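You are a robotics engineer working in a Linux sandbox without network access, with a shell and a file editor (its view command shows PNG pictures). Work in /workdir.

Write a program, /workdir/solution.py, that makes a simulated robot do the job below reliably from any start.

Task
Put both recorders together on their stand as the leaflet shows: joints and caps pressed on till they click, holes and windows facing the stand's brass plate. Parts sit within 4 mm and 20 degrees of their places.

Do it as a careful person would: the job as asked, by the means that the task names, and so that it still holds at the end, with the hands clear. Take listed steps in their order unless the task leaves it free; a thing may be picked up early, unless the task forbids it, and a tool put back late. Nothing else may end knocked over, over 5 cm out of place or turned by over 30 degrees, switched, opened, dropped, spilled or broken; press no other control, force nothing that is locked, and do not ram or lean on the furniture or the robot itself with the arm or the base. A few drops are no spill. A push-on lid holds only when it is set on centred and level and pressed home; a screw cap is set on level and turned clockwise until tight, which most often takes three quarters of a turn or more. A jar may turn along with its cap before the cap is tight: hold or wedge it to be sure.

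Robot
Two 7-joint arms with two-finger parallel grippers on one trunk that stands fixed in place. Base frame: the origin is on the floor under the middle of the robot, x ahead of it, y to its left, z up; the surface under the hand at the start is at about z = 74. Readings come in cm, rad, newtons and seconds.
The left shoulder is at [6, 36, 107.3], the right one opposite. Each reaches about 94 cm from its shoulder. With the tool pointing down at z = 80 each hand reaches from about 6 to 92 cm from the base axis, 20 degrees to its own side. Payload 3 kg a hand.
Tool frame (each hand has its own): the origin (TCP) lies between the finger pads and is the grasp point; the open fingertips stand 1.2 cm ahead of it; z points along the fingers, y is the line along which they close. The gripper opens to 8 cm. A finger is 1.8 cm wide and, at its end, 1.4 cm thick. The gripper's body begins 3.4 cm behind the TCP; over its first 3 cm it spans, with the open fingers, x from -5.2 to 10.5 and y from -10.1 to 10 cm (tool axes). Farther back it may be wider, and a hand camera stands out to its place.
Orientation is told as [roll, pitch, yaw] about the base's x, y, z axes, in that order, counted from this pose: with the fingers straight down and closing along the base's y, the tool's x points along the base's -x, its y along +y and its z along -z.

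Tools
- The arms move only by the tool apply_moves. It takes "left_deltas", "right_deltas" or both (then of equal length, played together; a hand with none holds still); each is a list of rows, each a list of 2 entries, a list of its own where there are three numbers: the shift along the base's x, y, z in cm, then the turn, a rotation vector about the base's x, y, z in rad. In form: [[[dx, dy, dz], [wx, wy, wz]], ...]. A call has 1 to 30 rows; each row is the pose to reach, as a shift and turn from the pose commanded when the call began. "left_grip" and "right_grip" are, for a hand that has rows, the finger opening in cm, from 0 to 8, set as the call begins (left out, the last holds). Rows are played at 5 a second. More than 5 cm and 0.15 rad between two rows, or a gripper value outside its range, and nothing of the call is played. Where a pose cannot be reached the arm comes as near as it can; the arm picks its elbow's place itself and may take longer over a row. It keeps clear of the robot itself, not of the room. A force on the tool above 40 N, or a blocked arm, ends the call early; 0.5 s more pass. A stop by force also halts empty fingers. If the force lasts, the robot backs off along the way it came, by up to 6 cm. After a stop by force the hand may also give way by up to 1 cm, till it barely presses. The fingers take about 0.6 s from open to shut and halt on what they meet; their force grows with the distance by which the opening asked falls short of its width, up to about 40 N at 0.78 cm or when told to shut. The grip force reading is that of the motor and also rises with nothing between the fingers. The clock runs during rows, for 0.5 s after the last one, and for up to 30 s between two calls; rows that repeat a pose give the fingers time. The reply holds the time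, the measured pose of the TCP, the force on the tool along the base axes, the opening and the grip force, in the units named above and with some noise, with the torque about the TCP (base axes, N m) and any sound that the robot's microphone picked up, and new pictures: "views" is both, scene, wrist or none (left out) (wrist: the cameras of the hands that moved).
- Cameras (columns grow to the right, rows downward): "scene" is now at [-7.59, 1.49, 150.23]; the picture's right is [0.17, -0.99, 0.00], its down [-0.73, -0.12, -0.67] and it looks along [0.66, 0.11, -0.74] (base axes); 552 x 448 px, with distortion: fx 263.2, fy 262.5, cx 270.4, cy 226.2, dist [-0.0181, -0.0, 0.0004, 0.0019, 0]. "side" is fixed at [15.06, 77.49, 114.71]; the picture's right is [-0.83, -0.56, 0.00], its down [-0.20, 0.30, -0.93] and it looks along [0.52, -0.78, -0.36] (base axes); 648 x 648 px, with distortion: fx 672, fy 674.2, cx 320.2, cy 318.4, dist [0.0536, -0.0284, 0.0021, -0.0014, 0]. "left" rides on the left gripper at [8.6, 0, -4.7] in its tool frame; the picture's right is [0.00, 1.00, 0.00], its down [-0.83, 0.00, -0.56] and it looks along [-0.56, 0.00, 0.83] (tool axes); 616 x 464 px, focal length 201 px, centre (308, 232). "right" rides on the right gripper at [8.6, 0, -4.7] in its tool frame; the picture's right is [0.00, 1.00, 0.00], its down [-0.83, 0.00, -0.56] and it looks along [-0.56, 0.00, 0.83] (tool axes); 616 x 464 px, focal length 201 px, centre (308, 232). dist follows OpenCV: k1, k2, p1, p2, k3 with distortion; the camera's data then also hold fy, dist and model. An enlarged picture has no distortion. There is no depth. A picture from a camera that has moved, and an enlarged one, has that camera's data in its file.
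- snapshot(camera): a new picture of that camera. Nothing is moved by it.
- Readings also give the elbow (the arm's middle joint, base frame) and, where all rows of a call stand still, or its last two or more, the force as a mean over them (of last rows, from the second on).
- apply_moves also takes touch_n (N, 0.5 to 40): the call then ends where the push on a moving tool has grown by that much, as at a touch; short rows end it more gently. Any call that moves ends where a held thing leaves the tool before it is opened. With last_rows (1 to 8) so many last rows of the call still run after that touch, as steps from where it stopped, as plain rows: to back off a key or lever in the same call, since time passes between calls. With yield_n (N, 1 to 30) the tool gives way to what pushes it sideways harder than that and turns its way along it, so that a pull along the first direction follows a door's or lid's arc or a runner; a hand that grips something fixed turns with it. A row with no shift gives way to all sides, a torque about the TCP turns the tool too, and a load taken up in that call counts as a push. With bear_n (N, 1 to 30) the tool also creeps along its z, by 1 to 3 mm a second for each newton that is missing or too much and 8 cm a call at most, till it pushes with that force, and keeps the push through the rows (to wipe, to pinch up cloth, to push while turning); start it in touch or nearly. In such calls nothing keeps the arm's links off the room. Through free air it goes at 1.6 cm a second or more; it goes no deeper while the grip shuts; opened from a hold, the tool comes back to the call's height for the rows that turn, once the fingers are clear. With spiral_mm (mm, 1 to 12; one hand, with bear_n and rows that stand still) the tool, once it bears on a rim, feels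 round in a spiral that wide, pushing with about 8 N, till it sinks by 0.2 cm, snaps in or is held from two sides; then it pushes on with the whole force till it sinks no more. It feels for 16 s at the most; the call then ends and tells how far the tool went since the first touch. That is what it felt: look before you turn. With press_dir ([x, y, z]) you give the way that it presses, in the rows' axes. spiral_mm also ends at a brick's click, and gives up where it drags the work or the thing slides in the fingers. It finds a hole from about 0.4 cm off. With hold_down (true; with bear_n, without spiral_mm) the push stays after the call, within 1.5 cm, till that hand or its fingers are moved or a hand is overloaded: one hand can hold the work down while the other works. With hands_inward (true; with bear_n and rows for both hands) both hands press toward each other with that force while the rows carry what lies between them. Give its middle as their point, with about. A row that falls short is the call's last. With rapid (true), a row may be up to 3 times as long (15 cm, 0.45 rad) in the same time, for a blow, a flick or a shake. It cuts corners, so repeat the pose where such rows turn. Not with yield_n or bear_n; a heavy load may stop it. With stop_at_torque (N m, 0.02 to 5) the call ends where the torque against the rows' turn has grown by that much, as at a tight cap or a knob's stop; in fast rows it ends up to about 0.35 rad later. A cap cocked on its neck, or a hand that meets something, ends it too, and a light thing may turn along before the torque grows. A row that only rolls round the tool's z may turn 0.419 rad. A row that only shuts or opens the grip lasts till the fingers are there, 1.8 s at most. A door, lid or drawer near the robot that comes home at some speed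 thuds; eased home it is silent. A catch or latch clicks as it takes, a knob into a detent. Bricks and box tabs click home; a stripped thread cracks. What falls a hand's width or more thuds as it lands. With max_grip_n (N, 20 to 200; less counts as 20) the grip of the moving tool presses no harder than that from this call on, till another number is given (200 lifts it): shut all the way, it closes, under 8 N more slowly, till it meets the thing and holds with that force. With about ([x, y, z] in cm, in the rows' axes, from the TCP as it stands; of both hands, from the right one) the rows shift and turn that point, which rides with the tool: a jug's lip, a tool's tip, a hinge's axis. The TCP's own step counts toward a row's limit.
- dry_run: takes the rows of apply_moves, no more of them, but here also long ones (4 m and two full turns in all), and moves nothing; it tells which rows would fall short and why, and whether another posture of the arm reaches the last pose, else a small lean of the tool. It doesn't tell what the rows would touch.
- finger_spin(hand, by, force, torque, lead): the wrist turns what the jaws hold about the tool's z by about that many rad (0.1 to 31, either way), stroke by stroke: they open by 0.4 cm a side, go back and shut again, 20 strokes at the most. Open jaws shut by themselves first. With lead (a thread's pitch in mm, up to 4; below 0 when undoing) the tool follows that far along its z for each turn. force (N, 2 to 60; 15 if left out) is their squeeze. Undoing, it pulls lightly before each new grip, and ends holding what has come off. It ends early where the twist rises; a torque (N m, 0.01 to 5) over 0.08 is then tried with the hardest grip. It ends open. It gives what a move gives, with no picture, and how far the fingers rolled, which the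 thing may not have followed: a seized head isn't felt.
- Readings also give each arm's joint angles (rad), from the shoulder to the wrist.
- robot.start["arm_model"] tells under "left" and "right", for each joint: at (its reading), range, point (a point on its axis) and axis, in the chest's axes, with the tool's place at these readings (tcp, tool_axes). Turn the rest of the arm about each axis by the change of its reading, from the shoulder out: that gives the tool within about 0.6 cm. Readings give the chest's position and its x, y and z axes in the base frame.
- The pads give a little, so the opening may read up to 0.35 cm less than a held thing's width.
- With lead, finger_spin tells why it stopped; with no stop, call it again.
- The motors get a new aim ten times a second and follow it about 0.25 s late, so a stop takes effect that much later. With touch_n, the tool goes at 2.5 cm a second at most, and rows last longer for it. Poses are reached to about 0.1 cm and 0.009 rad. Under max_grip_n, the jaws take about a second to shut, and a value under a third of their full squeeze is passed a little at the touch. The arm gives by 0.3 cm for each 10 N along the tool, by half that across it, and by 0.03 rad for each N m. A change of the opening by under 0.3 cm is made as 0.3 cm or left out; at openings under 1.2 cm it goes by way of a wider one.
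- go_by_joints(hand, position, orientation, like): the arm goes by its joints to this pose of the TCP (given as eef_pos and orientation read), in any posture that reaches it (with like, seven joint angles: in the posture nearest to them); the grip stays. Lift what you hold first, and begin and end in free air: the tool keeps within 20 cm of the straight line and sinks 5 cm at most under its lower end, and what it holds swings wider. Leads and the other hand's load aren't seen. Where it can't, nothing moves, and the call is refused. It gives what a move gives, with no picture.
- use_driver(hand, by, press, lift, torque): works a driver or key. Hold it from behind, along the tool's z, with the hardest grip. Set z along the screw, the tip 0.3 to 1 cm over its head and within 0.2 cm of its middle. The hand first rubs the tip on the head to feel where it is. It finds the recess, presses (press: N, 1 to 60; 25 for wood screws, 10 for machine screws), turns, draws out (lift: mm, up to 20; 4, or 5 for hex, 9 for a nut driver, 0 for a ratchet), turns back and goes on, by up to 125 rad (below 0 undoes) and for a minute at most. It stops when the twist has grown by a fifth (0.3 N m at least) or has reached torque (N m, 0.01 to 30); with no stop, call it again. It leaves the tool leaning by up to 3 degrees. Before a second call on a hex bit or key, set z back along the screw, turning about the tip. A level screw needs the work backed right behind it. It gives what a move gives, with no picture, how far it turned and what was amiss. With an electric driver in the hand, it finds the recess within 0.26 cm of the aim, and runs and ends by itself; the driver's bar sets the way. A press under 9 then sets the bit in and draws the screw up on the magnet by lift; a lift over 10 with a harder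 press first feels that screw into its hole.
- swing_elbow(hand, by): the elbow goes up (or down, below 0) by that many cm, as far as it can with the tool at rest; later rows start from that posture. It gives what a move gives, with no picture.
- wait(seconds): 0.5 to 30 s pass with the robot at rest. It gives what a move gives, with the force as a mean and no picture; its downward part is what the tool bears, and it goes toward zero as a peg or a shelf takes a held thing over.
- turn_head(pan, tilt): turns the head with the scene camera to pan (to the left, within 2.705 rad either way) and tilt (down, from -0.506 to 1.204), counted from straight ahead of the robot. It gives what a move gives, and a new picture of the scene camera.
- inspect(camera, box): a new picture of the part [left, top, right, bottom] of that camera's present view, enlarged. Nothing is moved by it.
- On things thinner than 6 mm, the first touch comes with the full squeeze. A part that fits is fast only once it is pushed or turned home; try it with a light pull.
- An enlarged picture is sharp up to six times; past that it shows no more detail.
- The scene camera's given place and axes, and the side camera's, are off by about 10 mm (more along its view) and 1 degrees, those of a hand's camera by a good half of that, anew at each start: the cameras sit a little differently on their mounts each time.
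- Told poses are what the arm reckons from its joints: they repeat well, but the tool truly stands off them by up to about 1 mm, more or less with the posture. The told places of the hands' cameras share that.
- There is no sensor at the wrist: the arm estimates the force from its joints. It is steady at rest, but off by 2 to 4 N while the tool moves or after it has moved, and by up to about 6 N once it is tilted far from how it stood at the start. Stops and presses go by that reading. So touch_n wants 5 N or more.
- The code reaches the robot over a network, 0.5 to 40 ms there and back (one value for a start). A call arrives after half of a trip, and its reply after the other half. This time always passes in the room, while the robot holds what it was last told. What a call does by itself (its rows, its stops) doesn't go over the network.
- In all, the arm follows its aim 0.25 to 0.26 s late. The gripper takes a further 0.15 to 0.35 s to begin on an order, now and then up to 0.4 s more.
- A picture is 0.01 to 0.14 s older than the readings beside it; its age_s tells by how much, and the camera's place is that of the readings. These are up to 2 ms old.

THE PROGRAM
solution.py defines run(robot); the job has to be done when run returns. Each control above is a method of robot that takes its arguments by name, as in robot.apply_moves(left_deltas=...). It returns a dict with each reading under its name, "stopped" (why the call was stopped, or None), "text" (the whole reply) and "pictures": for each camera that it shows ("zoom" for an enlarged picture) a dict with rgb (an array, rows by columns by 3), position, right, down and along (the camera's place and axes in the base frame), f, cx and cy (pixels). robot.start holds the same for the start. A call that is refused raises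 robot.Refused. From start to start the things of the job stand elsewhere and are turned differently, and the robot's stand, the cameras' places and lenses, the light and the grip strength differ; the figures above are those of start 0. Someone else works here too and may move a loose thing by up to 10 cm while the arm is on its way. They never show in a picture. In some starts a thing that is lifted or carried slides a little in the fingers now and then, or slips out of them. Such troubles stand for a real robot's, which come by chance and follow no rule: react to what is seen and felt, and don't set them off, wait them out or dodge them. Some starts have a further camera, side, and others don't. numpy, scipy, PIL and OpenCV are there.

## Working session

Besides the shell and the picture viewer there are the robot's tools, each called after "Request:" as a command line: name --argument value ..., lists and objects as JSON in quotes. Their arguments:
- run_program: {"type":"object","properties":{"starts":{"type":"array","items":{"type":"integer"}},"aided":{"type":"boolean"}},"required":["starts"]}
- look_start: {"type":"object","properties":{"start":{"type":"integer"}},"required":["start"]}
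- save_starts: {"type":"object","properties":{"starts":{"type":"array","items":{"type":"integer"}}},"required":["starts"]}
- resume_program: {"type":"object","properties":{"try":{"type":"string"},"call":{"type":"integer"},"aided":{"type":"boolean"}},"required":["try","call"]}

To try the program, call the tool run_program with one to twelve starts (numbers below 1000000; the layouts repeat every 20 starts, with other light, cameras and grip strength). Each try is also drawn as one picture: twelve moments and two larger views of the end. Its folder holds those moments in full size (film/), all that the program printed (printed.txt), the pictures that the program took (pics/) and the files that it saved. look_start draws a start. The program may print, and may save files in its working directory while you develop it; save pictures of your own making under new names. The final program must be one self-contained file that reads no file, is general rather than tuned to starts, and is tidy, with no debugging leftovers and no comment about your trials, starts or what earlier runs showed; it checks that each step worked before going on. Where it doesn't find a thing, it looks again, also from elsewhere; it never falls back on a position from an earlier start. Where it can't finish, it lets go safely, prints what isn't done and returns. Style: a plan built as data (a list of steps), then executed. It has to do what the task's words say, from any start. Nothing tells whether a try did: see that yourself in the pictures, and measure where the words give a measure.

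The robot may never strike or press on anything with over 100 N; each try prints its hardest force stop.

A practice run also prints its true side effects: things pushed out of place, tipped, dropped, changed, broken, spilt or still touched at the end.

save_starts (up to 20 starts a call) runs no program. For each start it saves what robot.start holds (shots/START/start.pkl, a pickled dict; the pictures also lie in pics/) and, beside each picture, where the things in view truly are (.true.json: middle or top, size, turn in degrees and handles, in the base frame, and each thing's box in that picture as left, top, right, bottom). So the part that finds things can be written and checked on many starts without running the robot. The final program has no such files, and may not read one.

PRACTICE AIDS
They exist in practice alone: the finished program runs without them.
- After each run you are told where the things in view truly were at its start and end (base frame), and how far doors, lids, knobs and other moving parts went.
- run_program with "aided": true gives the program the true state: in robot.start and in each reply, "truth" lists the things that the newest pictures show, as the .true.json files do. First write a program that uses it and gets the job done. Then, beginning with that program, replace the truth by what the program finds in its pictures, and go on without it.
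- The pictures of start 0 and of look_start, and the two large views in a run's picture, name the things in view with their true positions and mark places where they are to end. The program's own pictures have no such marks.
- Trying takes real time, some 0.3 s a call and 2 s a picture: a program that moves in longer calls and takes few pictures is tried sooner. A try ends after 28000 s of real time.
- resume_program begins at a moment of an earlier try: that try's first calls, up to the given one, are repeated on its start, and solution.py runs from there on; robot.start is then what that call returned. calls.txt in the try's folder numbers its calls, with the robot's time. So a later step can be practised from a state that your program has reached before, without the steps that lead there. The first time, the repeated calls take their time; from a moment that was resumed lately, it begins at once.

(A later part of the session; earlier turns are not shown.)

```bash
cd /workdir; cat src/40_vision.py src/45_search.py
```

```text
# ---------------------------------------------------------------- pictures and edge fitting

def signature(rgb):
    """Log brightness and two log colour ratios."""
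    g = np.log(np.asarray(rgb, np.float32) + 8)
    return np.stack([g.mean(-1), g[..., 0] - g[..., 1], g[..., 2] - g[..., 1]], -1)


class View:
    """A picture without distortion, and where it was taken from."""

    def __init__(self, picture, told, error, white):
        self.rgb = np.asarray(picture["rgb"], np.float32)
        self.f, self.centre = picture["f"], np.array([picture["cx"], picture["cy"]]) - 0.5
        self.told, self.error = told, error     # the camera's pose as reckoned, and what corrects it
        self.white = white                      # the table top's signature in this camera
        self.screens = []                       # obstacles that may hide things, each with its owner

    @property
    def pose(self):
        return self.told @ self.error

    def pixels(self, local):
        return self.f * local[..., :2] / np.maximum(local[..., 2:], 1e-3) + self.centre

    def project(self, points):
        return self.pixels(apply(inv(self.pose), points))

    def inside(self, uv, border=2):
        return ((uv > border) & (uv < np.array(self.rgb.shape[1::-1]) - 1 - border)).all(-1)

    def colours(self, uv):
        flat = uv.reshape(len(uv), -1, 2).astype(np.float32)
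        return cv2.remap(self.rgb, flat, None, cv2.INTER_LINEAR, borderMode=cv2.BORDER_REPLICATE).reshape(*uv.shape[:-1], 3)

    def screened(self, points, owner=None):
        return screened(self.pose[:3, 3], points, [solid for thing, solid in self.screens if thing is not owner])


def screened(eyes, points, solids):
    """Which of the points lie behind one of the solids, these taken as boxes."""
    if not solids or not len(points):
        return np.zeros(len(points), bool)
    back = inv(np.array([P for P, _, _ in solids]))
    half = np.array([half * ([0.85, 0.85, 1] if is_round else 1) for _, half, is_round in solids])[:, None]
    eye = apply(back, np.atleast_2d(eyes))
    ray = apply(back, points) - eye + 1e-9
    enter, leave = ((-half * np.sign(ray) - eye) / ray).max(-1), ((half * np.sign(ray) - eye) / ray).min(-1)
    return ((enter < leave) & (enter > 0) & ((1 - enter) * norm(ray, axis=-1) > 0.05)).any(0)


class Lines:
    """Short lines across a thing's edges in a view, with the evidence for an edge along each."""
    STEPS = np.arange(-24, 25)

    def __init__(self, view, thing, reach):
        self.view, self.thing = view, thing
        to_camera = inv(view.pose) @ thing.pose
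        eye = inv(to_camera)[:3, 3]
        rows = thing.shape.edges(eye, thing.marks)
        self.index = np.flatnonzero(rows[:, 10])
        local = apply(to_camera, rows[self.index, :3])
        self.index = self.index[view.inside(view.pixels(local), 5) & (local[:, 2] > 1)]
        self.index = self.index[~view.screened(apply(thing.pose, rows[self.index, :3]), thing)]
        rows = rows[self.index]
        self.points, self.weight, self.kind = rows[:, :3], rows[:, 10], rows[:, 11]
        if not len(rows):
            return
        local = apply(to_camera, self.points)
        self.start = view.pixels(local)
        along, inward = (view.pixels(apply(to_camera, self.points + 0.01 * rows[:, k:k + 3])) - self.start for k in (3, 6))
        along = unit(along)
        self.normal = along[:, ::-1] * [1, -1]
        self.normal *= -np.sign((self.normal * inward).sum(1, keepdims=True) + 1e-12)
        scale = view.f / local[:, 2]
        self.step = np.maximum(0.5, reach * scale / 20)
        self.size = self.step / scale
        sideways = np.linspace(-1, 1, 5) * np.clip(0.09 * scale, 1, 6)[:, None]
        uv = (self.start[:, None, None] + (self.step[:, None] * self.STEPS)[..., None, None] * self.normal[:, None, None]
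              + sideways[:, None, :, None] * along[:, None, None])
        rgb = view.colours(uv).mean(2)
        slope = gaussian_filter1d(rgb, 1.5, axis=1, order=1, mode="nearest") * 3.8
        grey = slope.mean(-1)
        self.strength = (np.hypot(grey, 2.5 * norm(slope - grey[..., None], axis=-1))
                         / (rgb.mean(-1).mean(1, keepdims=True) + 40))
        within = signature(rgb[:, np.maximum(np.arange(len(self.STEPS)) - 4, 0)])
        expected = self.palette(to_camera, eye)[rows[:, 9].astype(int)][:, None]
        mismatch = np.nan_to_num((((within - expected) / [0.5, 0.09, 0.09]) ** 2).sum(-1), nan=1.0)
        s = self.strength
        peak = np.pad((s[:, 1:-1] >= s[:, :-2]) & (s[:, 1:-1] > s[:, 2:]), ((0, 0), (1, 1)))
        self.evidence = peak * s ** 2 / (s ** 2 + 0.07 ** 2) * (0.25 + 0.75 * np.exp(-mismatch / 2))
        below, above = np.roll(s, 1, 1), np.roll(s, -1, 1)
        self.place = self.STEPS + peak * np.clip((above - below) / (2 * (2 * s - above - below) + 1e-9), -0.5, 0.5)

    def palette(self, to_camera, eye):
        """The thing's colours as this picture shows them."""
        samples = self.thing.shape.samples
        uv = self.view.pixels(apply(to_camera, samples[:, :3]))
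        good = self.view.inside(uv) & ((unit(eye - samples[:, :3]) * samples[:, 3:6]).sum(1) > 0.4)
        good[good] = ~self.view.screened(apply(self.thing.pose, samples[good, :3]), self.thing)
        palette = np.full((HOLLOW + 1, 3), np.nan)
        for colour in np.unique(samples[good, 6]).astype(int):
            palette[colour] = np.median(signature(self.view.colours(uv[good & (samples[:, 6] == colour)])), 0)
        return palette

    def linearised(self):
        """Where the edges now lie along the lines (in steps), and how that changes with thing and camera."""
        view = self.view
        to_camera = inv(view.pose) @ self.thing.pose
        local = apply(to_camera, self.points)
        place = ((view.pixels(local) - self.start) * self.normal).sum(1) / self.step
        g = np.c_[self.normal, -(self.normal * local[:, :2]).sum(1) / local[:, 2]] * (view.f / local[:, 2] / self.step)[:, None]
        own = g @ to_camera[:3, :3]
        return place, np.c_[own, np.cross(self.points - self.thing.pivot * Z, own)], -np.c_[g, np.cross(local, g)]

    def matched(self, place, width):
        """For each line, the offset to the edge that most likely belongs to it, and the trust in it."""
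        offset = self.place - place[:, None]
        likely = self.evidence * np.exp(-0.5 * (offset / width[:, None]) ** 2)
        best = likely.argmax(1)[:, None]
        return np.take_along_axis(offset, best, 1)[:, 0], np.take_along_axis(likely, best, 1)[:, 0]

    def tally(self):
        """For each kind of edge, how many of the lines bear it out, and how many there are."""
        borne = self.matched(self.linearised()[0], np.maximum(2.5, 0.035 / self.size))[1] > 0.2
        return np.array([np.bincount(self.kind.astype(int), counts, 3) for counts in (borne, np.ones(len(borne)))])

    def agreement(self, places, width):
        """The summed evidence for each of many sets of edge places."""
        table = gaussian_filter1d(self.evidence, width, axis=1, mode="constant") * width * 2.5
        column = np.clip(np.rint(places).astype(int) - self.STEPS[0], 0, len(self.STEPS) - 1)
        return np.minimum(table, 1)[np.arange(len(table)), column] @ self.weight


def fit(pairs, doubts, reaches=(0.6, 0.25, 0.1), cameras=(0, 0)):
    """Moves things and cameras till the edges agree in all (view, thing) pairs.

    doubts tells how far off each thing may be, along and about its own axes, and cameras the same for
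    every camera. Views that share one error array move together."""
    errors = {id(view.error): view.error for view, _ in pairs}
    blocks = {key: slice(6 * k, 6 * k + 6) for k, key in enumerate([*doubts, *errors])}
    doubt = np.concatenate([*doubts.values(), *[np.repeat(cameras, 3)] * len(errors)]) + 1e-6
    total = np.zeros(len(doubt))

    def system(lines):
        place, by_thing, by_camera = lines.linearised()
        J = np.zeros((len(place), len(doubt)))
        J[:, blocks[lines.thing]], J[:, blocks[id(lines.view.error)]] = by_thing, by_camera
        return place, J

    def advance(step):
        total[:] += step
        for thing in doubts:
            thing.pose = thing.pose @ shift(z=thing.pivot) @ twist(step[blocks[thing]]) @ shift(z=-thing.pivot)
        for key, error in errors.items():
            error[:] = error @ twist(step[blocks[key]])

    def best_of_trials(found):
        rng, step = np.random.default_rng(0), np.zeros(len(doubt))
        linear = [(lines, system(lines)[1]) for lines in found]
        for spread, width in ((1.0, 3.0), (0.5, 2.0), (0.25, 1.5), (0.12, 1.2)):
            for block in blocks.values():
                touched = [(lines, J) for lines, J in linear if J[:, block].any()]
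                if touched and doubt[block].max() > 0.03:
                    trials = np.tile(step, (500, 1))
                    trials[1:, block] += rng.normal(0, spread, (499, 6)) * doubt[block] * rng.random((499, 1)) ** 0.5
                    score = sum(lines.agreement(trials @ J.T, width) for lines, J in touched)
                    step = trials[np.argmax(score - 0.5 * (((total + trials) / doubt) ** 2).sum(1))]
        return step

    for reach in reaches:
        found = [lines for lines in (Lines(view, thing, reach) for view, thing in pairs) if len(lines.points)]
        if reach > 0.3:
            advance(best_of_trials(found))
        for width in (5, 3.5, 2.5, 2):
            H, b = np.diag(doubt ** -2.0), -total / doubt ** 2
            for lines in found:
                place, J = system(lines)
                offset, trust = lines.matched(place, np.maximum(width, 0.025 / lines.size))
                noise = np.hypot(0.02 / lines.size, np.maximum(0.4 / lines.step, 0.5))
                w = trust * lines.weight / noise ** 2 / max(1, len(place) / 60)
                H, b = H + J.T @ (J * w[:, None]), b + J.T @ (w * offset)
            advance(np.linalg.solve(H, b))
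    for thing in doubts:
        thing.tally = sum((lines.tally() for lines in found if lines.thing is thing), np.zeros((2, 3)))


def fit_camera_to_fingers(pairs):
    """Corrects the error that the views share: by the dark pads on their pale fingers, then by their edges."""
    across, along = np.arange(-2.16, 2.2, 0.12), np.arange(-3.2, 3.2, 0.16)
    shifts = np.array(list(product(across, across, along)))
    contrast = -0.02 * (shifts ** 2).sum(1)
    for view, fingers in pairs:
        samples = fingers.shape.samples
        local = apply(inv(view.told) @ fingers.pose, samples[:, :3])
        for part in np.array_split(np.arange(len(shifts)), 4):
            level = signature(view.colours(view.pixels(local - shifts[part, None])))[..., 0]
            contrast[part] += level[:, samples[:, 6] == PALE].mean(1) - level[:, samples[:, 6] == BLACK].mean(1)
    pairs[0][0].error[:] = pose(p=shifts[contrast.argmax()])
    for reaches in ((0.4, 0.25), (0.15, 0.1)):
        fit(pairs, {fingers: np.zeros(6) for _, fingers in pairs}, reaches, cameras=(0.15, 0.008))
    return min(fingers.support for _, fingers in pairs) > 0.65


# ---------------------------------------------------------------- finding things by their colours

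# Signatures of the materials against the table top: (colours that look so, mean, spread).
TONES = [([PALE], (-0.05, 0, 0), (0.3, 0.012, 0.016)), ([PALE], (-0.6, 0, -0.005), (0.3, 0.016, 0.022)),
         ([SLATE], (-0.8, -0.052, 0.076), (0.3, 0.018, 0.022)), ([BLACK], (-1.4, 0.005, 0.035), (0.25, 0.025, 0.035)),
         ([CORK], (-0.6, 0.195, -0.3), (0.3, 0.035, 0.045)), ([BRASS], (-0.6, 0.21, -0.65), (0.3, 0.04, 0.15)),
         ([WOOD], (-0.95, 0.27, -0.19), (0.22, 0.05, 0.055)), ([CREAM], (-0.2, 0.04, -0.093), (0.35, 0.016, 0.026)),
         ([BROWN], (-1.3, 0.28, -0.1), (0.28, 0.08, 0.04)), ([BROWN], (-0.8, 0.14, -0.06), (0.25, 0.04, 0.035)),
         ([BROWN, HOLLOW], (-2.3, 0.33, -0.13), (0.4, 0.16, 0.08)),
         ([CREAM, HOLLOW], (-1.05, 0.05, -0.115), (0.3, 0.022, 0.035))]
SPOTS = np.array(list(product(np.arange(22, 98, 0.7), np.arange(-66, 66, 0.7), [TABLE + 2])))


class Scan(View):
    """A view in which things can be looked for by their colours."""

    def table_tone(self):
        uv = self.project(SPOTS[(SPOTS[:, 0] < 80) & (abs(SPOTS[:, 1]) < 50)] - 2 * Z)
        tones = signature(self.colours(uv[self.inside(uv)]))
        return np.median(tones[tones[:, 0] > np.percentile(tones[:, 0], 70) - 0.35], 0)

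    @cached_property
    def maps(self):
        """A map for each colour: from -1 (not that colour) to 1, and 0 where unknown."""
        tones = cv2.split(signature(cv2.GaussianBlur(self.rgb, (0, 0), 0.8)))
        like, total = np.zeros((HOLLOW + 1,) + tones[0].shape, np.float32), 0.002
        for colours, means, spreads in TONES:
            off = sum(((tone - float(white + mean)) / spread) ** 2
                      for tone, white, mean, spread in zip(tones, self.white, means, spreads))
            one = cv2.pow(1 + off / 8, -5)
            like[colours] += one
            total += one
        maps = np.pad(np.clip(3 * like / total - 1, -1, 1), ((0, 0), (1, 1), (1, 1)))
        for owner, solid in self.screens:
            if owner is None:
                maps[:, self.outline(solid)] = 0
        return maps

    def outline(self, solid):
        P, half, is_round = solid
        ring = rot(2, np.arange(12) * np.pi / 6)[:, :2, 0] if is_round else list(product((-1, 1), repeat=2))
        local = apply(inv(self.pose) @ P, np.array([(x, y, z) for x, y in ring for z in (-1, 1)]) * (half + 0.15))
        mask = np.zeros(np.add(self.rgb.shape[:2], 2), np.uint8)
        if local[:, 2].min() > 0.5:
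            cv2.fillConvexPoly(mask, cv2.convexHull(np.int32(self.pixels(local) + 1.5)), 1)
        return mask > 0

    def account_for(self, thing):
        """Keeps the colours of a thing that is found from counting for another."""
        if not any(owner is thing for owner, _ in self.screens):
            self.screens += [(thing, solid) for solid in thing.solids()]
        for mask in map(self.outline, thing.solids()):
            if isinstance(thing, Part):
                self.maps[:, mask] = 0
            else:
                for colour in (BROWN, HOLLOW):
                    self.maps[colour, mask] = np.minimum(self.maps[colour, mask], 0.3)

    def lookup(self, maps, colours, local):
        uv = np.clip(self.pixels(local) + 1.5, 0, np.array(maps.shape[:0:-1]) - 1).astype(np.int32)
        return maps[colours, uv[..., 1], uv[..., 0]]

    def nearby(self, colours, width, points):
        """The share of these colours within about width cm of each point, or -1 out of sight."""
        local = apply(inv(self.pose), points)
        size = int(width * self.f / norm(local, axis=1).min()) | 1
        share = cv2.blur(np.float32(self.maps[list(colours)].max(0) > 0), (size, size))
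        return np.where(self.inside(self.pixels(local)), self.lookup(share[None], 0, local), -1)

    def score(self, samples, poses, least=0.0):
        """For each pose, the summed agreement of the samples that face the camera, and their summed weight."""
        to_camera, samples = np.float32(inv(self.pose) @ poses), np.float32(samples)
        local = apply(to_camera, samples[:, :3])
        eyes = -(to_camera[:, None, :3, 3] @ to_camera[:, :3, :3])[:, 0]
        facing = eyes @ samples[:, 3:6].T - (samples[:, :3] * samples[:, 3:6]).sum(1)
        facing = np.maximum(0, facing / norm(eyes - samples[:, :3].mean(0), axis=1, keepdims=True) - least)
        match = self.lookup(self.maps, samples[:, 6].astype(int), local)
        return (facing * match).sum(1), (facing * (match != 0)).sum(1)


def colour_rating(thing, scans, poses, samples=None):
    """How well the thing's colours agree with the scans at each pose; without samples, the poses are alike."""
    in_sight = [samples] * len(scans)
    if samples is None:
        samples = thing.shape.samples
        in_sight = [samples[~thing.shape.hidden(samples[:, :3], at(inv(poses[0]), scan.pose[:3, 3]))] for scan in scans]
    match, weight = np.sum([scan.score(part, poses) for scan, part in zip(scans, in_sight)], 0)
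    return match / (0.7 * weight + 0.06 * len(samples) * min(2, len(scans)))


def resting_poses(thing, scans, spots, rng):
    """Groups of poses in which the thing may rest at those of the spots that show its colours."""
    loose = isinstance(thing, Part)
    colours = np.bincount(thing.shape.samples[:, 6].astype(int))
    own = np.flatnonzero(colours > 0.1 * colours.sum()) if loose else [colours.argmax()]
    shares = np.array([scan.nearby(own, 2 if loose else 7, spots) for scan in scans])
    share = np.maximum(shares, 0).sum(0) / np.maximum(1, (shares >= 0).sum(0))
    on_table = np.max([scan.nearby((PALE, SLATE), 16, spots) for scan in scans], 0) > 0.15
    seeds = rng.permutation(spots[(share > 0.3) & on_table] * [1, 1, 0])[:700 if loose else 400]
    turns = spin(np.arange(24) * np.pi / 12)
    groups = [turns @ shift(z=TABLE)]
    if loose:
        groups = [np.concatenate([turns @ frame(X, Z, (-thing.pivot, 0, TABLE + thing.radius + lift))
                                  for lift in (0.2, 1.2)]),
                  np.array([P for lift in (0, 0.6, STAND_TOP)
                            for P in (shift(z=TABLE + lift), frame(-Z, X, Z * (TABLE + lift + thing.length)))])]
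    return [(pose(p=seeds)[:, None] @ group).reshape(-1, 4, 4) for group in groups]


def promising(thing, scans, poses, count, rng):
    """The best few of the poses, each unlike the others and nudged till its colours agree best."""
    if not len(poses):
        return []
    loose = isinstance(thing, Part)
    few = rng.permutation(thing.shape.samples)[:90 if loose else None]
    scores = np.concatenate([colour_rating(thing, scans, part, few) for part in np.array_split(poses, len(poses) // 2000 + 1)])
    middles, pointers = at(poses, thing.pivot * Z), poses[:, :3, 2 if loose else 0]
    spread = [0.4, 0.4, 0.4, 0.12 + 0.3 / thing.pivot, 0.12 + 0.3 / thing.pivot, 0] if loose else [1, 1, 0, 0, 0, 0.15]
    found = []
    while len(found) < count and scores.max() > -9:
        best = scores.argmax()
        P = poses[best] @ shift(z=thing.pivot)
        scores[(norm(middles - middles[best], axis=1) < (2.5 if loose else 8))
               & (pointers @ pointers[best] > (0.6 if loose else 0.9))] = -9
        for scale in (1, 0.8, 0.6, 0.4, 0.3, 0.2):
            steps = np.vstack([np.zeros(6), rng.normal(0, scale, (100, 6)) * spread])
            trials = P @ pose(Rotation.from_rotvec(steps[:, 3:]).as_matrix(), steps[:, :3]) @ shift(z=-thing.pivot)
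            P = P @ twist(steps[np.argsort(-colour_rating(thing, scans, trials))[:6]].mean(0))
        found.append(P @ shift(z=-thing.pivot))
    return found


def doubt_of(thing, cm):
    """A doubt in the thing's pose that moves its ends by about that many cm."""
    if isinstance(thing, Part):
        return cm * np.array([1, 1, 1, 1 / thing.pivot, 1 / thing.pivot, 0.5 * thing.marks])
    return cm * np.array([1, 1, 0, 0, 0, 0.1])


def settle(thing, scans, candidates, count=4):
    """Gives the thing the pose at which colours and edges agree best; tells whether that is convincing."""
    rated = []
    for P in sorted(candidates, key=lambda P: -colour_rating(thing, scans, P[None])[0])[:count]:
        thing.pose = P
        fit([(scan, thing) for scan in scans], {thing: doubt_of(thing, 0.22)}, (0.5, 0.25))
        colour = colour_rating(thing, scans, thing.pose[None])[0]
        rated.append((colour + 1.5 * thing.support, colour, thing.pose, thing.tally))
    if not rated:
        return False
    _, colour, thing.pose, thing.tally = max(rated, key=lambda entry: entry[0])
    return colour > 0.35 and thing.support > 0.7


def search(thing, scans, spots, rng, more=()):
    """Looks for the thing at the spots and at the further poses."""
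    candidates = [P for poses, count in zip(resting_poses(thing, scans, spots, rng), (7, 3))
                  for P in promising(thing, scans, poses, count, rng)]
    return settle(thing, scans, [*candidates, *more])


def find_marks(part, scans):
    """Turns the part about its axis to where its holes or its window show; tells whether they do."""
    marks, turns = part.shape.marks, part.pose @ spin(np.arange(120) * np.pi / 60)
    ratings = []
    for colour in np.unique(marks[:, 6]):
        samples = marks[marks[:, 6] == colour]
        match, weight = np.sum([scan.score(samples, turns, 0.4) for scan in scans], 0)
        ratings.append(match / (weight + 0.06 * len(samples)))
    rating = gaussian_filter1d(np.min(ratings, 0), 1.0, mode="wrap")
    before = part.pose
    part.pose, part.marks = turns[rating.argmax()], True
    fit([(scan, part) for scan in scans], {part: doubt_of(part, 0.1)}, (0.25, 0.1))
    borne, seen = part.tally[:, MARK]
    if rating.max() < 0.1 or borne < 0.6 * seen + 2:
        part.pose, part.marks = before, False
    return part.marks
```

```bash
cd /workdir; cat src/60_arm.py src/70_cell.py
```

```text
# ---------------------------------------------------------------- one arm with its hand and camera

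class Arm:
    """Moves one arm clear of all that the cell knows of, and takes pictures with its camera."""

    def __init__(self, cell, name):
        self.cell, self.name = cell, name
        start = cell.reading
        self.kin = Kinematics(start["arm_model"][name], np.array(start["chest position"]))
        self.side = np.sign(self.kin.shoulder[1])
        picture = start["pictures"][name]
        self.mount = inv(self.pose) @ frame(picture["along"], picture["right"], picture["position"])
        self.error = np.eye(4)      # the camera's true pose against that mount
        self.white = None           # the table top's signature in this camera
        self.focal, self.centre = picture["f"], np.array([picture["cx"], picture["cy"]])
        self.size = np.array(np.shape(picture["rgb"])[1::-1])
        postures = self.kin.postures(pose(TOOL_DOWN, self.kin.shoulder + [34, 2 * self.side, 5]))[1]
        self.rest = postures[np.argmin(self.strain(postures) + abs(postures[:, [0, 2, 4]]).sum(1))]

    def read(self, what):
        return np.array(self.cell.reading[f"{self.name}_{what}"], float)

    @property
    def pose(self):
        return from_angles(self.read("eef_pos"), self.read("orientation"))

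    @property
    def q(self):
        return self.read("joint angles")

    @property
    def gap(self):
        return float(self.read("finger_gap"))

    @property
    def force(self):
        return self.read("mean force" if f"{self.name}_mean force" in self.cell.reading else "force")

    @property
    def other(self):
        return next(arm for arm in self.cell.arms if arm is not self)

    @property
    def held(self):
        return next((part for part in self.cell.parts if part.bearer is self), None)

    def load(self):
        """The hand and what it holds, as balls in the tool frame."""
        balls = hand_balls(self.gap)
        return np.vstack([balls, carried(self.held.local, self.held.balls())]) if self.held else balls

    def balls(self, q=None, load=None):
        links = self.kin.links(self.q if q is None else q)
        return np.vstack([link_balls(self.kin, links), carried(links[3], self.load() if load is None else load)])

    def space(self, berth=0.0):
        return Space(self.kin, self.load(), self.cell.solids(), self.other.balls() + [0, 0, 0, berth])

    def screens(self):
        """Boxes for the fingers, the hand and the links, which may hide things from a camera."""
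        P, reach = self.pose, self.gap / 2
        boxes = [box(P @ shift(0, side * (reach + out), z), size) for side in (1, -1)
                 for out, z, size in ((0.65, 0.15, (1.9, 1.5, 2.0)), (1.4, -2.2, (2.2, 2.4, 2.8)))]
        boxes += [box(P @ shift(z=-7), (5, 21, 7)), box(P @ shift(9, 0, -6), (4, 9, 4))]
        links = link_balls(self.kin, self.kin.links(self.q))
        return boxes + [box(pose(P[:3, :3], ball[:3]), [1.6 * ball[3]] * 3) for ball in links[7:]]

    # ---- judging moves

    def strain(self, q):
        """A cost for postures near the joints' stops, with a low elbow or with an upright upper arm."""
        elbow = at(self.kin.links(q)[0], self.kin.upper)
        return (10 * np.maximum(0, 0.45 - self.kin.room(q)) + 0.08 * np.maximum(0, 125 - elbow[..., 2])
                + 3 * np.maximum(0, 0.2 - abs(q[..., 1])))

    def rate(self, ways, gap, solids, margin=0.08):
        """What it costs to take the open hand along each way (a row of poses) while the other arm rests,
        and the posture to begin in."""
        space = Space(self.kin, hand_balls(gap, 0.4), solids, self.other.balls(self.other.rest, hand_balls(8)))
        costs, starts = np.full(len(ways), np.inf), np.zeros((len(ways), 7))
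        room, middle = np.full(len(ways), SKIN), ways.shape[1] // 2
        for k in np.argsort(abs(np.arange(ways.shape[1]) - middle)):
            free = room > margin
            room[free] = np.minimum(room[free], space.at_tool(ways[free, k]))
        free = np.flatnonzero(room > margin)
        index, q = self.kin.postures(ways[free, middle], 14)
        few = cheapest_each(index, self.strain(q), 3)
        index, q = free[index[few]], q[few]
        cost = 8 * np.maximum(0, margin + 0.35 - room[index])
        for k in (middle, -1, 0):
            there, reached = self.kin.follow(q, ways[index, k])
            spare = space.of_links(there)
            cost = cost + (self.strain(there) + np.maximum(0, 2.5 - spare)) / 3 + norm(there - q, axis=1)
            good = reached & (spare > 0.3) & (self.kin.room(there) > 0.06)
            index, q, cost, there = index[good], q[good], cost[good], there[good]
        best = cheapest_each(index, cost)
        costs[index[best]], starts[index[best]] = cost[best], there[best]
        return costs, starts

    # ---- moving

    def travel(self, goals):
        """Goes by the joints to the first of the postures to which there is a free way."""
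        space = self.space()
        way = next(filter(None, (space.path(self.q, goal) for goal in goals)), None)
        if way is None:
            raise Trouble(f"the {self.name} arm finds no free way")
        for stop in way:
            for q in np.linspace(self.q, stop, int(abs(stop - self.q).max() / 1.3) + 2)[1:]:
                self.swing(q)

    def swing(self, q, halvings=2):
        P = self.kin.tool(q)
        try:
            reply = self.cell.call("go_by_joints", hand=self.name, position=P[:3, 3].tolist(),
                                   orientation=to_angles(P), like=q.tolist())
        except self.cell.robot.Refused as refusal:
            if not halvings:
                raise Trouble(f"a move of the {self.name} arm was refused: {refusal}") from None
            self.swing((self.q + q) / 2, halvings - 1)
            return self.swing(q, halvings - 1)
        if reply["stopped"]:
            raise Trouble(f"the {self.name} arm was {reply['stopped']}")

    def park(self):
        """Goes aside and up, out of the other arm's way."""
        if abs(self.q - self.rest).max() > 0.15:
            self.travel([self.rest])

    def rows(self, steps, grip=None, **options):
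        """Plays shifts and turns, counted from the pose last commanded."""
        options[f"{self.name}_deltas"] = [[list(map(float, row[:3])), list(map(float, row[3:]))] for row in steps]
        if grip is not None:
            options[f"{self.name}_grip"] = float(grip)
        return self.cell.call("apply_moves", **options)

    def glide(self, P, pace=1.5, **options):
        """Goes straight to the pose P, by pace cm a row at the most; tells whether it got there unhindered."""
        now = self.pose
        way = np.r_[P[:3, 3] - now[:3, 3], rotvec(P[:3, :3] @ now[:3, :3].T)]
        count = min(29, int(max(norm(way[:3]) / pace, norm(way[3:]) / 0.08)) + 1)
        reply = self.rows(np.outer(np.r_[1:count + 1, count] / count, way), **options)
        return not reply["stopped"] and norm(self.pose[:3, 3] - P[:3, 3]) < 0.6

    def grip(self, gap):
        self.rows(np.zeros((5, 6)), gap)

    # ---- looking

    def picture(self, box):
        picture = self.cell.call("inspect", camera=self.name, box=[int(v) for v in box])["pictures"]["zoom"]
        scan = Scan(picture, self.pose @ self.mount, self.error.copy(), self.white)
        scan.screens = [(thing, solid) for thing in self.cell.things for solid in thing.solids()]
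        scan.screens += [(None, solid) for solid in self.screens()[:5] + self.other.screens()]
        return scan

    def look(self, points, margin=2.5):
        """An enlarged picture that holds the points with that many cm to spare."""
        local = apply(inv(self.pose @ self.mount @ self.error), np.atleast_2d(points))
        scale = self.focal / np.maximum(local[:, 2:], 2)
        uv = np.clip(local[:, :2] * scale + self.centre, 0, self.size)
        low, high = np.maximum(uv - margin * scale, 0).min(0), np.minimum(uv + margin * scale, self.size).max(0)
        half = self.size / 2 * np.clip(((high - low) / self.size).max(), 1 / 6, 1)
        middle = np.clip((low + high) / 2, half, self.size - half)
        return self.picture(np.r_[middle - half, middle + half])

    def bring_camera(self, points, way, distance, avoid=()):
        """Takes the camera to a free place from which it sees the points, as near to the given way from
        them as it can and not in line with the ways to avoid; returns the way that it took."""
        rng, points = self.cell.rng, np.atleast_2d(points)
        centre = points.mean(0)
        ways = unit(unit(way) + rng.normal(0, 1, (600, 3)) * rng.uniform(0.05, 1, (600, 1)))
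        eyes = centre + ways * distance * rng.uniform(0.95, 1.2, (600, 1))
        solids = self.cell.solids() + self.other.screens()
        costs = (6 * angle_between(ways, way) + sum(20 * np.maximum(0, abs(ways @ w) - 0.55) for w in avoid)
                 + 12 * np.mean([screened(eyes, p + 1.8 * unit(eyes - p), solids) for p in points], 0))
        poses = frame(-ways, rng.normal(size=(600, 3)), eyes) @ pose(rot(0, -0.15)) @ inv(self.mount)
        space = self.space(berth=4)
        free = space.at_tool(poses) > 2.5
        index, q = self.kin.postures(poses[free], 12)
        q = q[np.argsort(costs[free][index] + self.strain(q) + 0.7 * norm(q - self.q, axis=1))[:600]]
        q = q[(space.of_links(q) > 1) & (self.kin.room(q) > 0.1)]
        self.travel(q[::len(q) // 4 + 1])
        return unit(at(self.pose, self.mount[:3, 3]) - centre)

    def look_at_fingers(self):
        """Finds where the camera truly sits from pictures of the hand's own pads; returns those pictures."""
        pairs = []
        for gap in (2.5, 8.0):
            self.grip(gap)
            scan, fingers = self.picture(np.r_[self.centre - [150, -8], self.centre + [150, 232]]), make_fingers(self.gap)
            scan.error, scan.screens, fingers.pose = self.error, [], self.pose
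            pairs.append((scan, fingers))
        return pairs if fit_camera_to_fingers(pairs) else None


# ---------------------------------------------------------------- the room as the robot knows it

OVERVIEWS = [(64, 22), (50, 32), (74, 12), (42, 12)]    # the middles of the areas surveyed in turn, y to each arm's side


class Cell:
    """The robot, and what is known of the things round it."""

    def __init__(self, robot):
        self.robot, self.reading, self.rng = robot, robot.start, np.random.default_rng(0)
        self.stand, self.boards, self.parts = make_stand(), make_boards(), make_parts()
        self.things = [self.stand, *self.boards, *self.parts]
        self.arms = [Arm(self, name) for name in ("left", "right")]
        self.middle = None      # between the two boards
        right = min(-54, *(arm.balls()[:, 1].min() - 10 for arm in self.arms))
        self.room = self.furniture(top=TABLE + 6, leaflet=75, right=right, left=75)

    @staticmethod
    def furniture(top, leaflet, right, left):
        """The table, the leaning leaflet with all behind it, the walls and the head's mast."""
        return [box(shift(160, 0, top - 50), (290, 400, 100)),
                box(shift(leaflet, 0, TABLE) @ pose(rot(1, 0.42)) @ shift(10, 0, 14), (20, 400, 31)),
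                box(shift(leaflet + 69, 0, 100), (100, 400, 400)), box(shift(-10, 0, 120), (24, 24, 90)),
                box(shift(0, right - 50, 100), (400, 100, 400)), box(shift(0, left + 50, 100), (400, 100, 400))]

    def solids(self, without=None):
        return self.room + [solid for thing in self.things if thing is not without and thing.bearer not in self.arms
                            for solid in thing.solids()]

    def part(self, name):
        return next(part for part in self.parts if part.name == name)

    def site(self, step):
        """The thing that the step's part goes onto, the part's pose there, and how far it slides to get there."""
        if step.onto in PEGS:
            base, point, depth = self.stand, [*PEGS[step.onto][:2], STAND_TOP], PEG_HEIGHT
        else:
            base = self.part(step.onto)
            point, depth = step.height * Z, base.length - step.height
        return base, frame(Z, -self.stand.pose[:3, 1], at(base.pose, point)), depth

    def call(self, tool, **arguments):
        reply = getattr(self.robot, tool)(**arguments)
        if "left_eef_pos" in reply:
            self.reading = reply
        for arm in self.arms:
            if (part := arm.held) and arm.gap < 1.0:
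                part.bearer = part.local = None
                raise Trouble(f"the {part.name} slipped out of the fingers")
        return reply

    def overview(self, turn):
        """Two pictures of the table from each hand."""
        scans = {}
        for arm in self.arms:
            x, y = OVERVIEWS[turn % len(OVERVIEWS)]
            centre = np.array([x, y * arm.side, TABLE + 1])
            area = centre + [(a, b, 0) for a in (-20, 20) for b in (-24, 24)]
            arm.other.park()
            scans[arm] = []
            for way in ((-0.1, 0.15 * arm.side, 1), (-0.75, -0.35 * arm.side, 1)):
                arm.bring_camera(centre, way + self.rng.normal(0, 0.35 * bool(turn), 3) * [1, 1, 0], 44)
                scans[arm].append(scan := arm.look(area, 0))
                scan.screens = [screen for screen in scan.screens if screen[0] is None]
            if arm.white is None:
                arm.white = np.mean([scan.table_tone() for scan in scans[arm]], 0)
            for scan in scans[arm]:
                scan.white, scan.error = arm.white, arm.error
        return scans[self.arms[0]] + scans[self.arms[1]]

    def get_bearings(self):
        """Finds out how the cameras sit, and where the stand, the boards and the parts are."""
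        fingers = []
        for arm in self.arms:
            arm.park()
            fingers += arm.look_at_fingers()
        for turn in range(len(OVERVIEWS)):
            scans = self.overview(turn)
            if self.find_fixtures(scans):
                break
        else:
            raise Trouble("the stand and the boards were not found")
        fixtures = [self.stand, *self.boards]
        doubts = {thing: doubt_of(thing, 0.4) for thing in fixtures}
        doubts.update({thing: np.repeat([0.04, 0.001], 3) for _, thing in fingers})
        fit(fingers + list(product(scans, fixtures)), doubts, (0.8, 0.4, 0.2), cameras=(0.15, 0.008))
        x, y, _ = self.middle = np.mean([board.middle for board in self.boards], 0)
        self.room = self.furniture(top=TABLE, leaflet=x + 16.3, right=y - 63, left=y + 75)
        self.find_parts(scans)
        self.match_boards()

    def find_fixtures(self, scans):
        """Finds the stand and the boards, each near its last place if it has one."""
        for thing in [self.stand, *self.boards]:
            before = thing.pose
            if before is None:
                others = [board.middle for board in self.boards if board.pose is not None and thing is not self.stand]
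                spots = SPOTS[(norm(SPOTS[:, None] - np.reshape(others, (-1, 3)), axis=-1) > 20).all(1)]
            else:
                spots = SPOTS[norm(SPOTS - thing.middle, axis=1) < 16]
            if not (before is not None and settle(thing, scans, [before]) or search(thing, scans, spots, self.rng)):
                thing.pose = before
                return False
            if thing is not self.stand and before is not None and thing.pose[:3, 0] @ before[:3, 0] < 0:
                thing.pose = thing.pose @ spin(np.pi)
        return True

    def find_parts(self, scans, more=()):
        """Finds the loose parts, the large ones first; each may also be at one of the further poses."""
        for thing in [self.stand, *sorted(self.parts, key=lambda part: (not part.bearer, -part.length))]:
            if thing is not self.stand and not thing.bearer:
                before, thing.marks = thing.pose, False
                if not (before is not None and settle(thing, scans, [before]) or search(thing, scans, SPOTS, self.rng, more)):
                    thing.pose = before
            for scan in scans:
                scan.account_for(thing)

    def match_boards(self):
        """Tells the boards and their ways round apart by the parts between their posts."""
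        options = [board.pose @ spin(turn) for board in self.boards for turn in (0, np.pi)]
        axes = np.vstack([[0 * Z]] + [apply(part.pose, part.balls()[:, :3]) for part in self.parts if part.pose is not None])
        for board in self.boards:
            posts = np.array([place[:3, 3] for place, _, _ in board.blocks[1:]])
            board.pose = min(options, key=lambda P: np.minimum(cdist(apply(P, posts), axes).min(1), 3.5).sum())

    def survey(self, wanted, more=()):
        """Looks over the table, from further places each time, till the wanted thing is found."""
        for turn in range(2 * len(OVERVIEWS)):
            scans = self.overview(turn)
            fixtures_found = self.find_fixtures(scans)
            self.find_parts(scans, more)
            if fixtures_found if wanted is self.stand else wanted.pose is not None:
                return
        raise Trouble(f"the {wanted.name} was not found")

    def close_up(self, arm, part):
        scan = arm.look(part.ends)
        for thing in [self.stand, *self.parts]:
            if thing is not part:
                scan.account_for(thing)
        return scan

    def examine(self, part, goal):
        """Looks at a loose part from close by, to tell its ends apart and to find its marks; returns the pictures."""
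        if part.pose is None:
            self.survey(part, [goal])
        arm = min(self.arms, key=lambda arm: norm(arm.kin.shoulder - part.middle))
        arm.other.park()
        heading = np.arctan2(part.pose[1, 2], part.pose[0, 2] + 1e-9) + 0.45
        heading += np.pi * (np.cos(heading) > 0)
        part.marks, scans = False, []
        for turn in (0, 2, 1, 3):
            arm.bring_camera(part.ends, rot(2, heading + turn * np.pi / 2)[:, 0] + 0.85 * Z, 19 + 0.5 * part.length)
            scans.append(self.close_up(arm, part))
            if len(scans) == 2:
                spots = SPOTS[norm((SPOTS - part.middle)[:, :2], axis=1) < 1.6]
                if not search(part, scans, spots, self.rng, [part.pose]):
                    part.pose = None
                    raise Trouble(f"the {part.name} is not where it was")
            if len(scans) >= 2:
                fit([(scan, part) for scan in scans], {part: doubt_of(part, 0.1)}, (0.25, 0.1))
                if not part.keyed or find_marks(part, scans):
                    return scans
        unseen = -sum(unit(scan.pose[:3, 3] - part.middle) for scan in scans)
        part.pose = frame(part.pose[:3, 2], unseen, part.pose[:3, 3])
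        return scans
```

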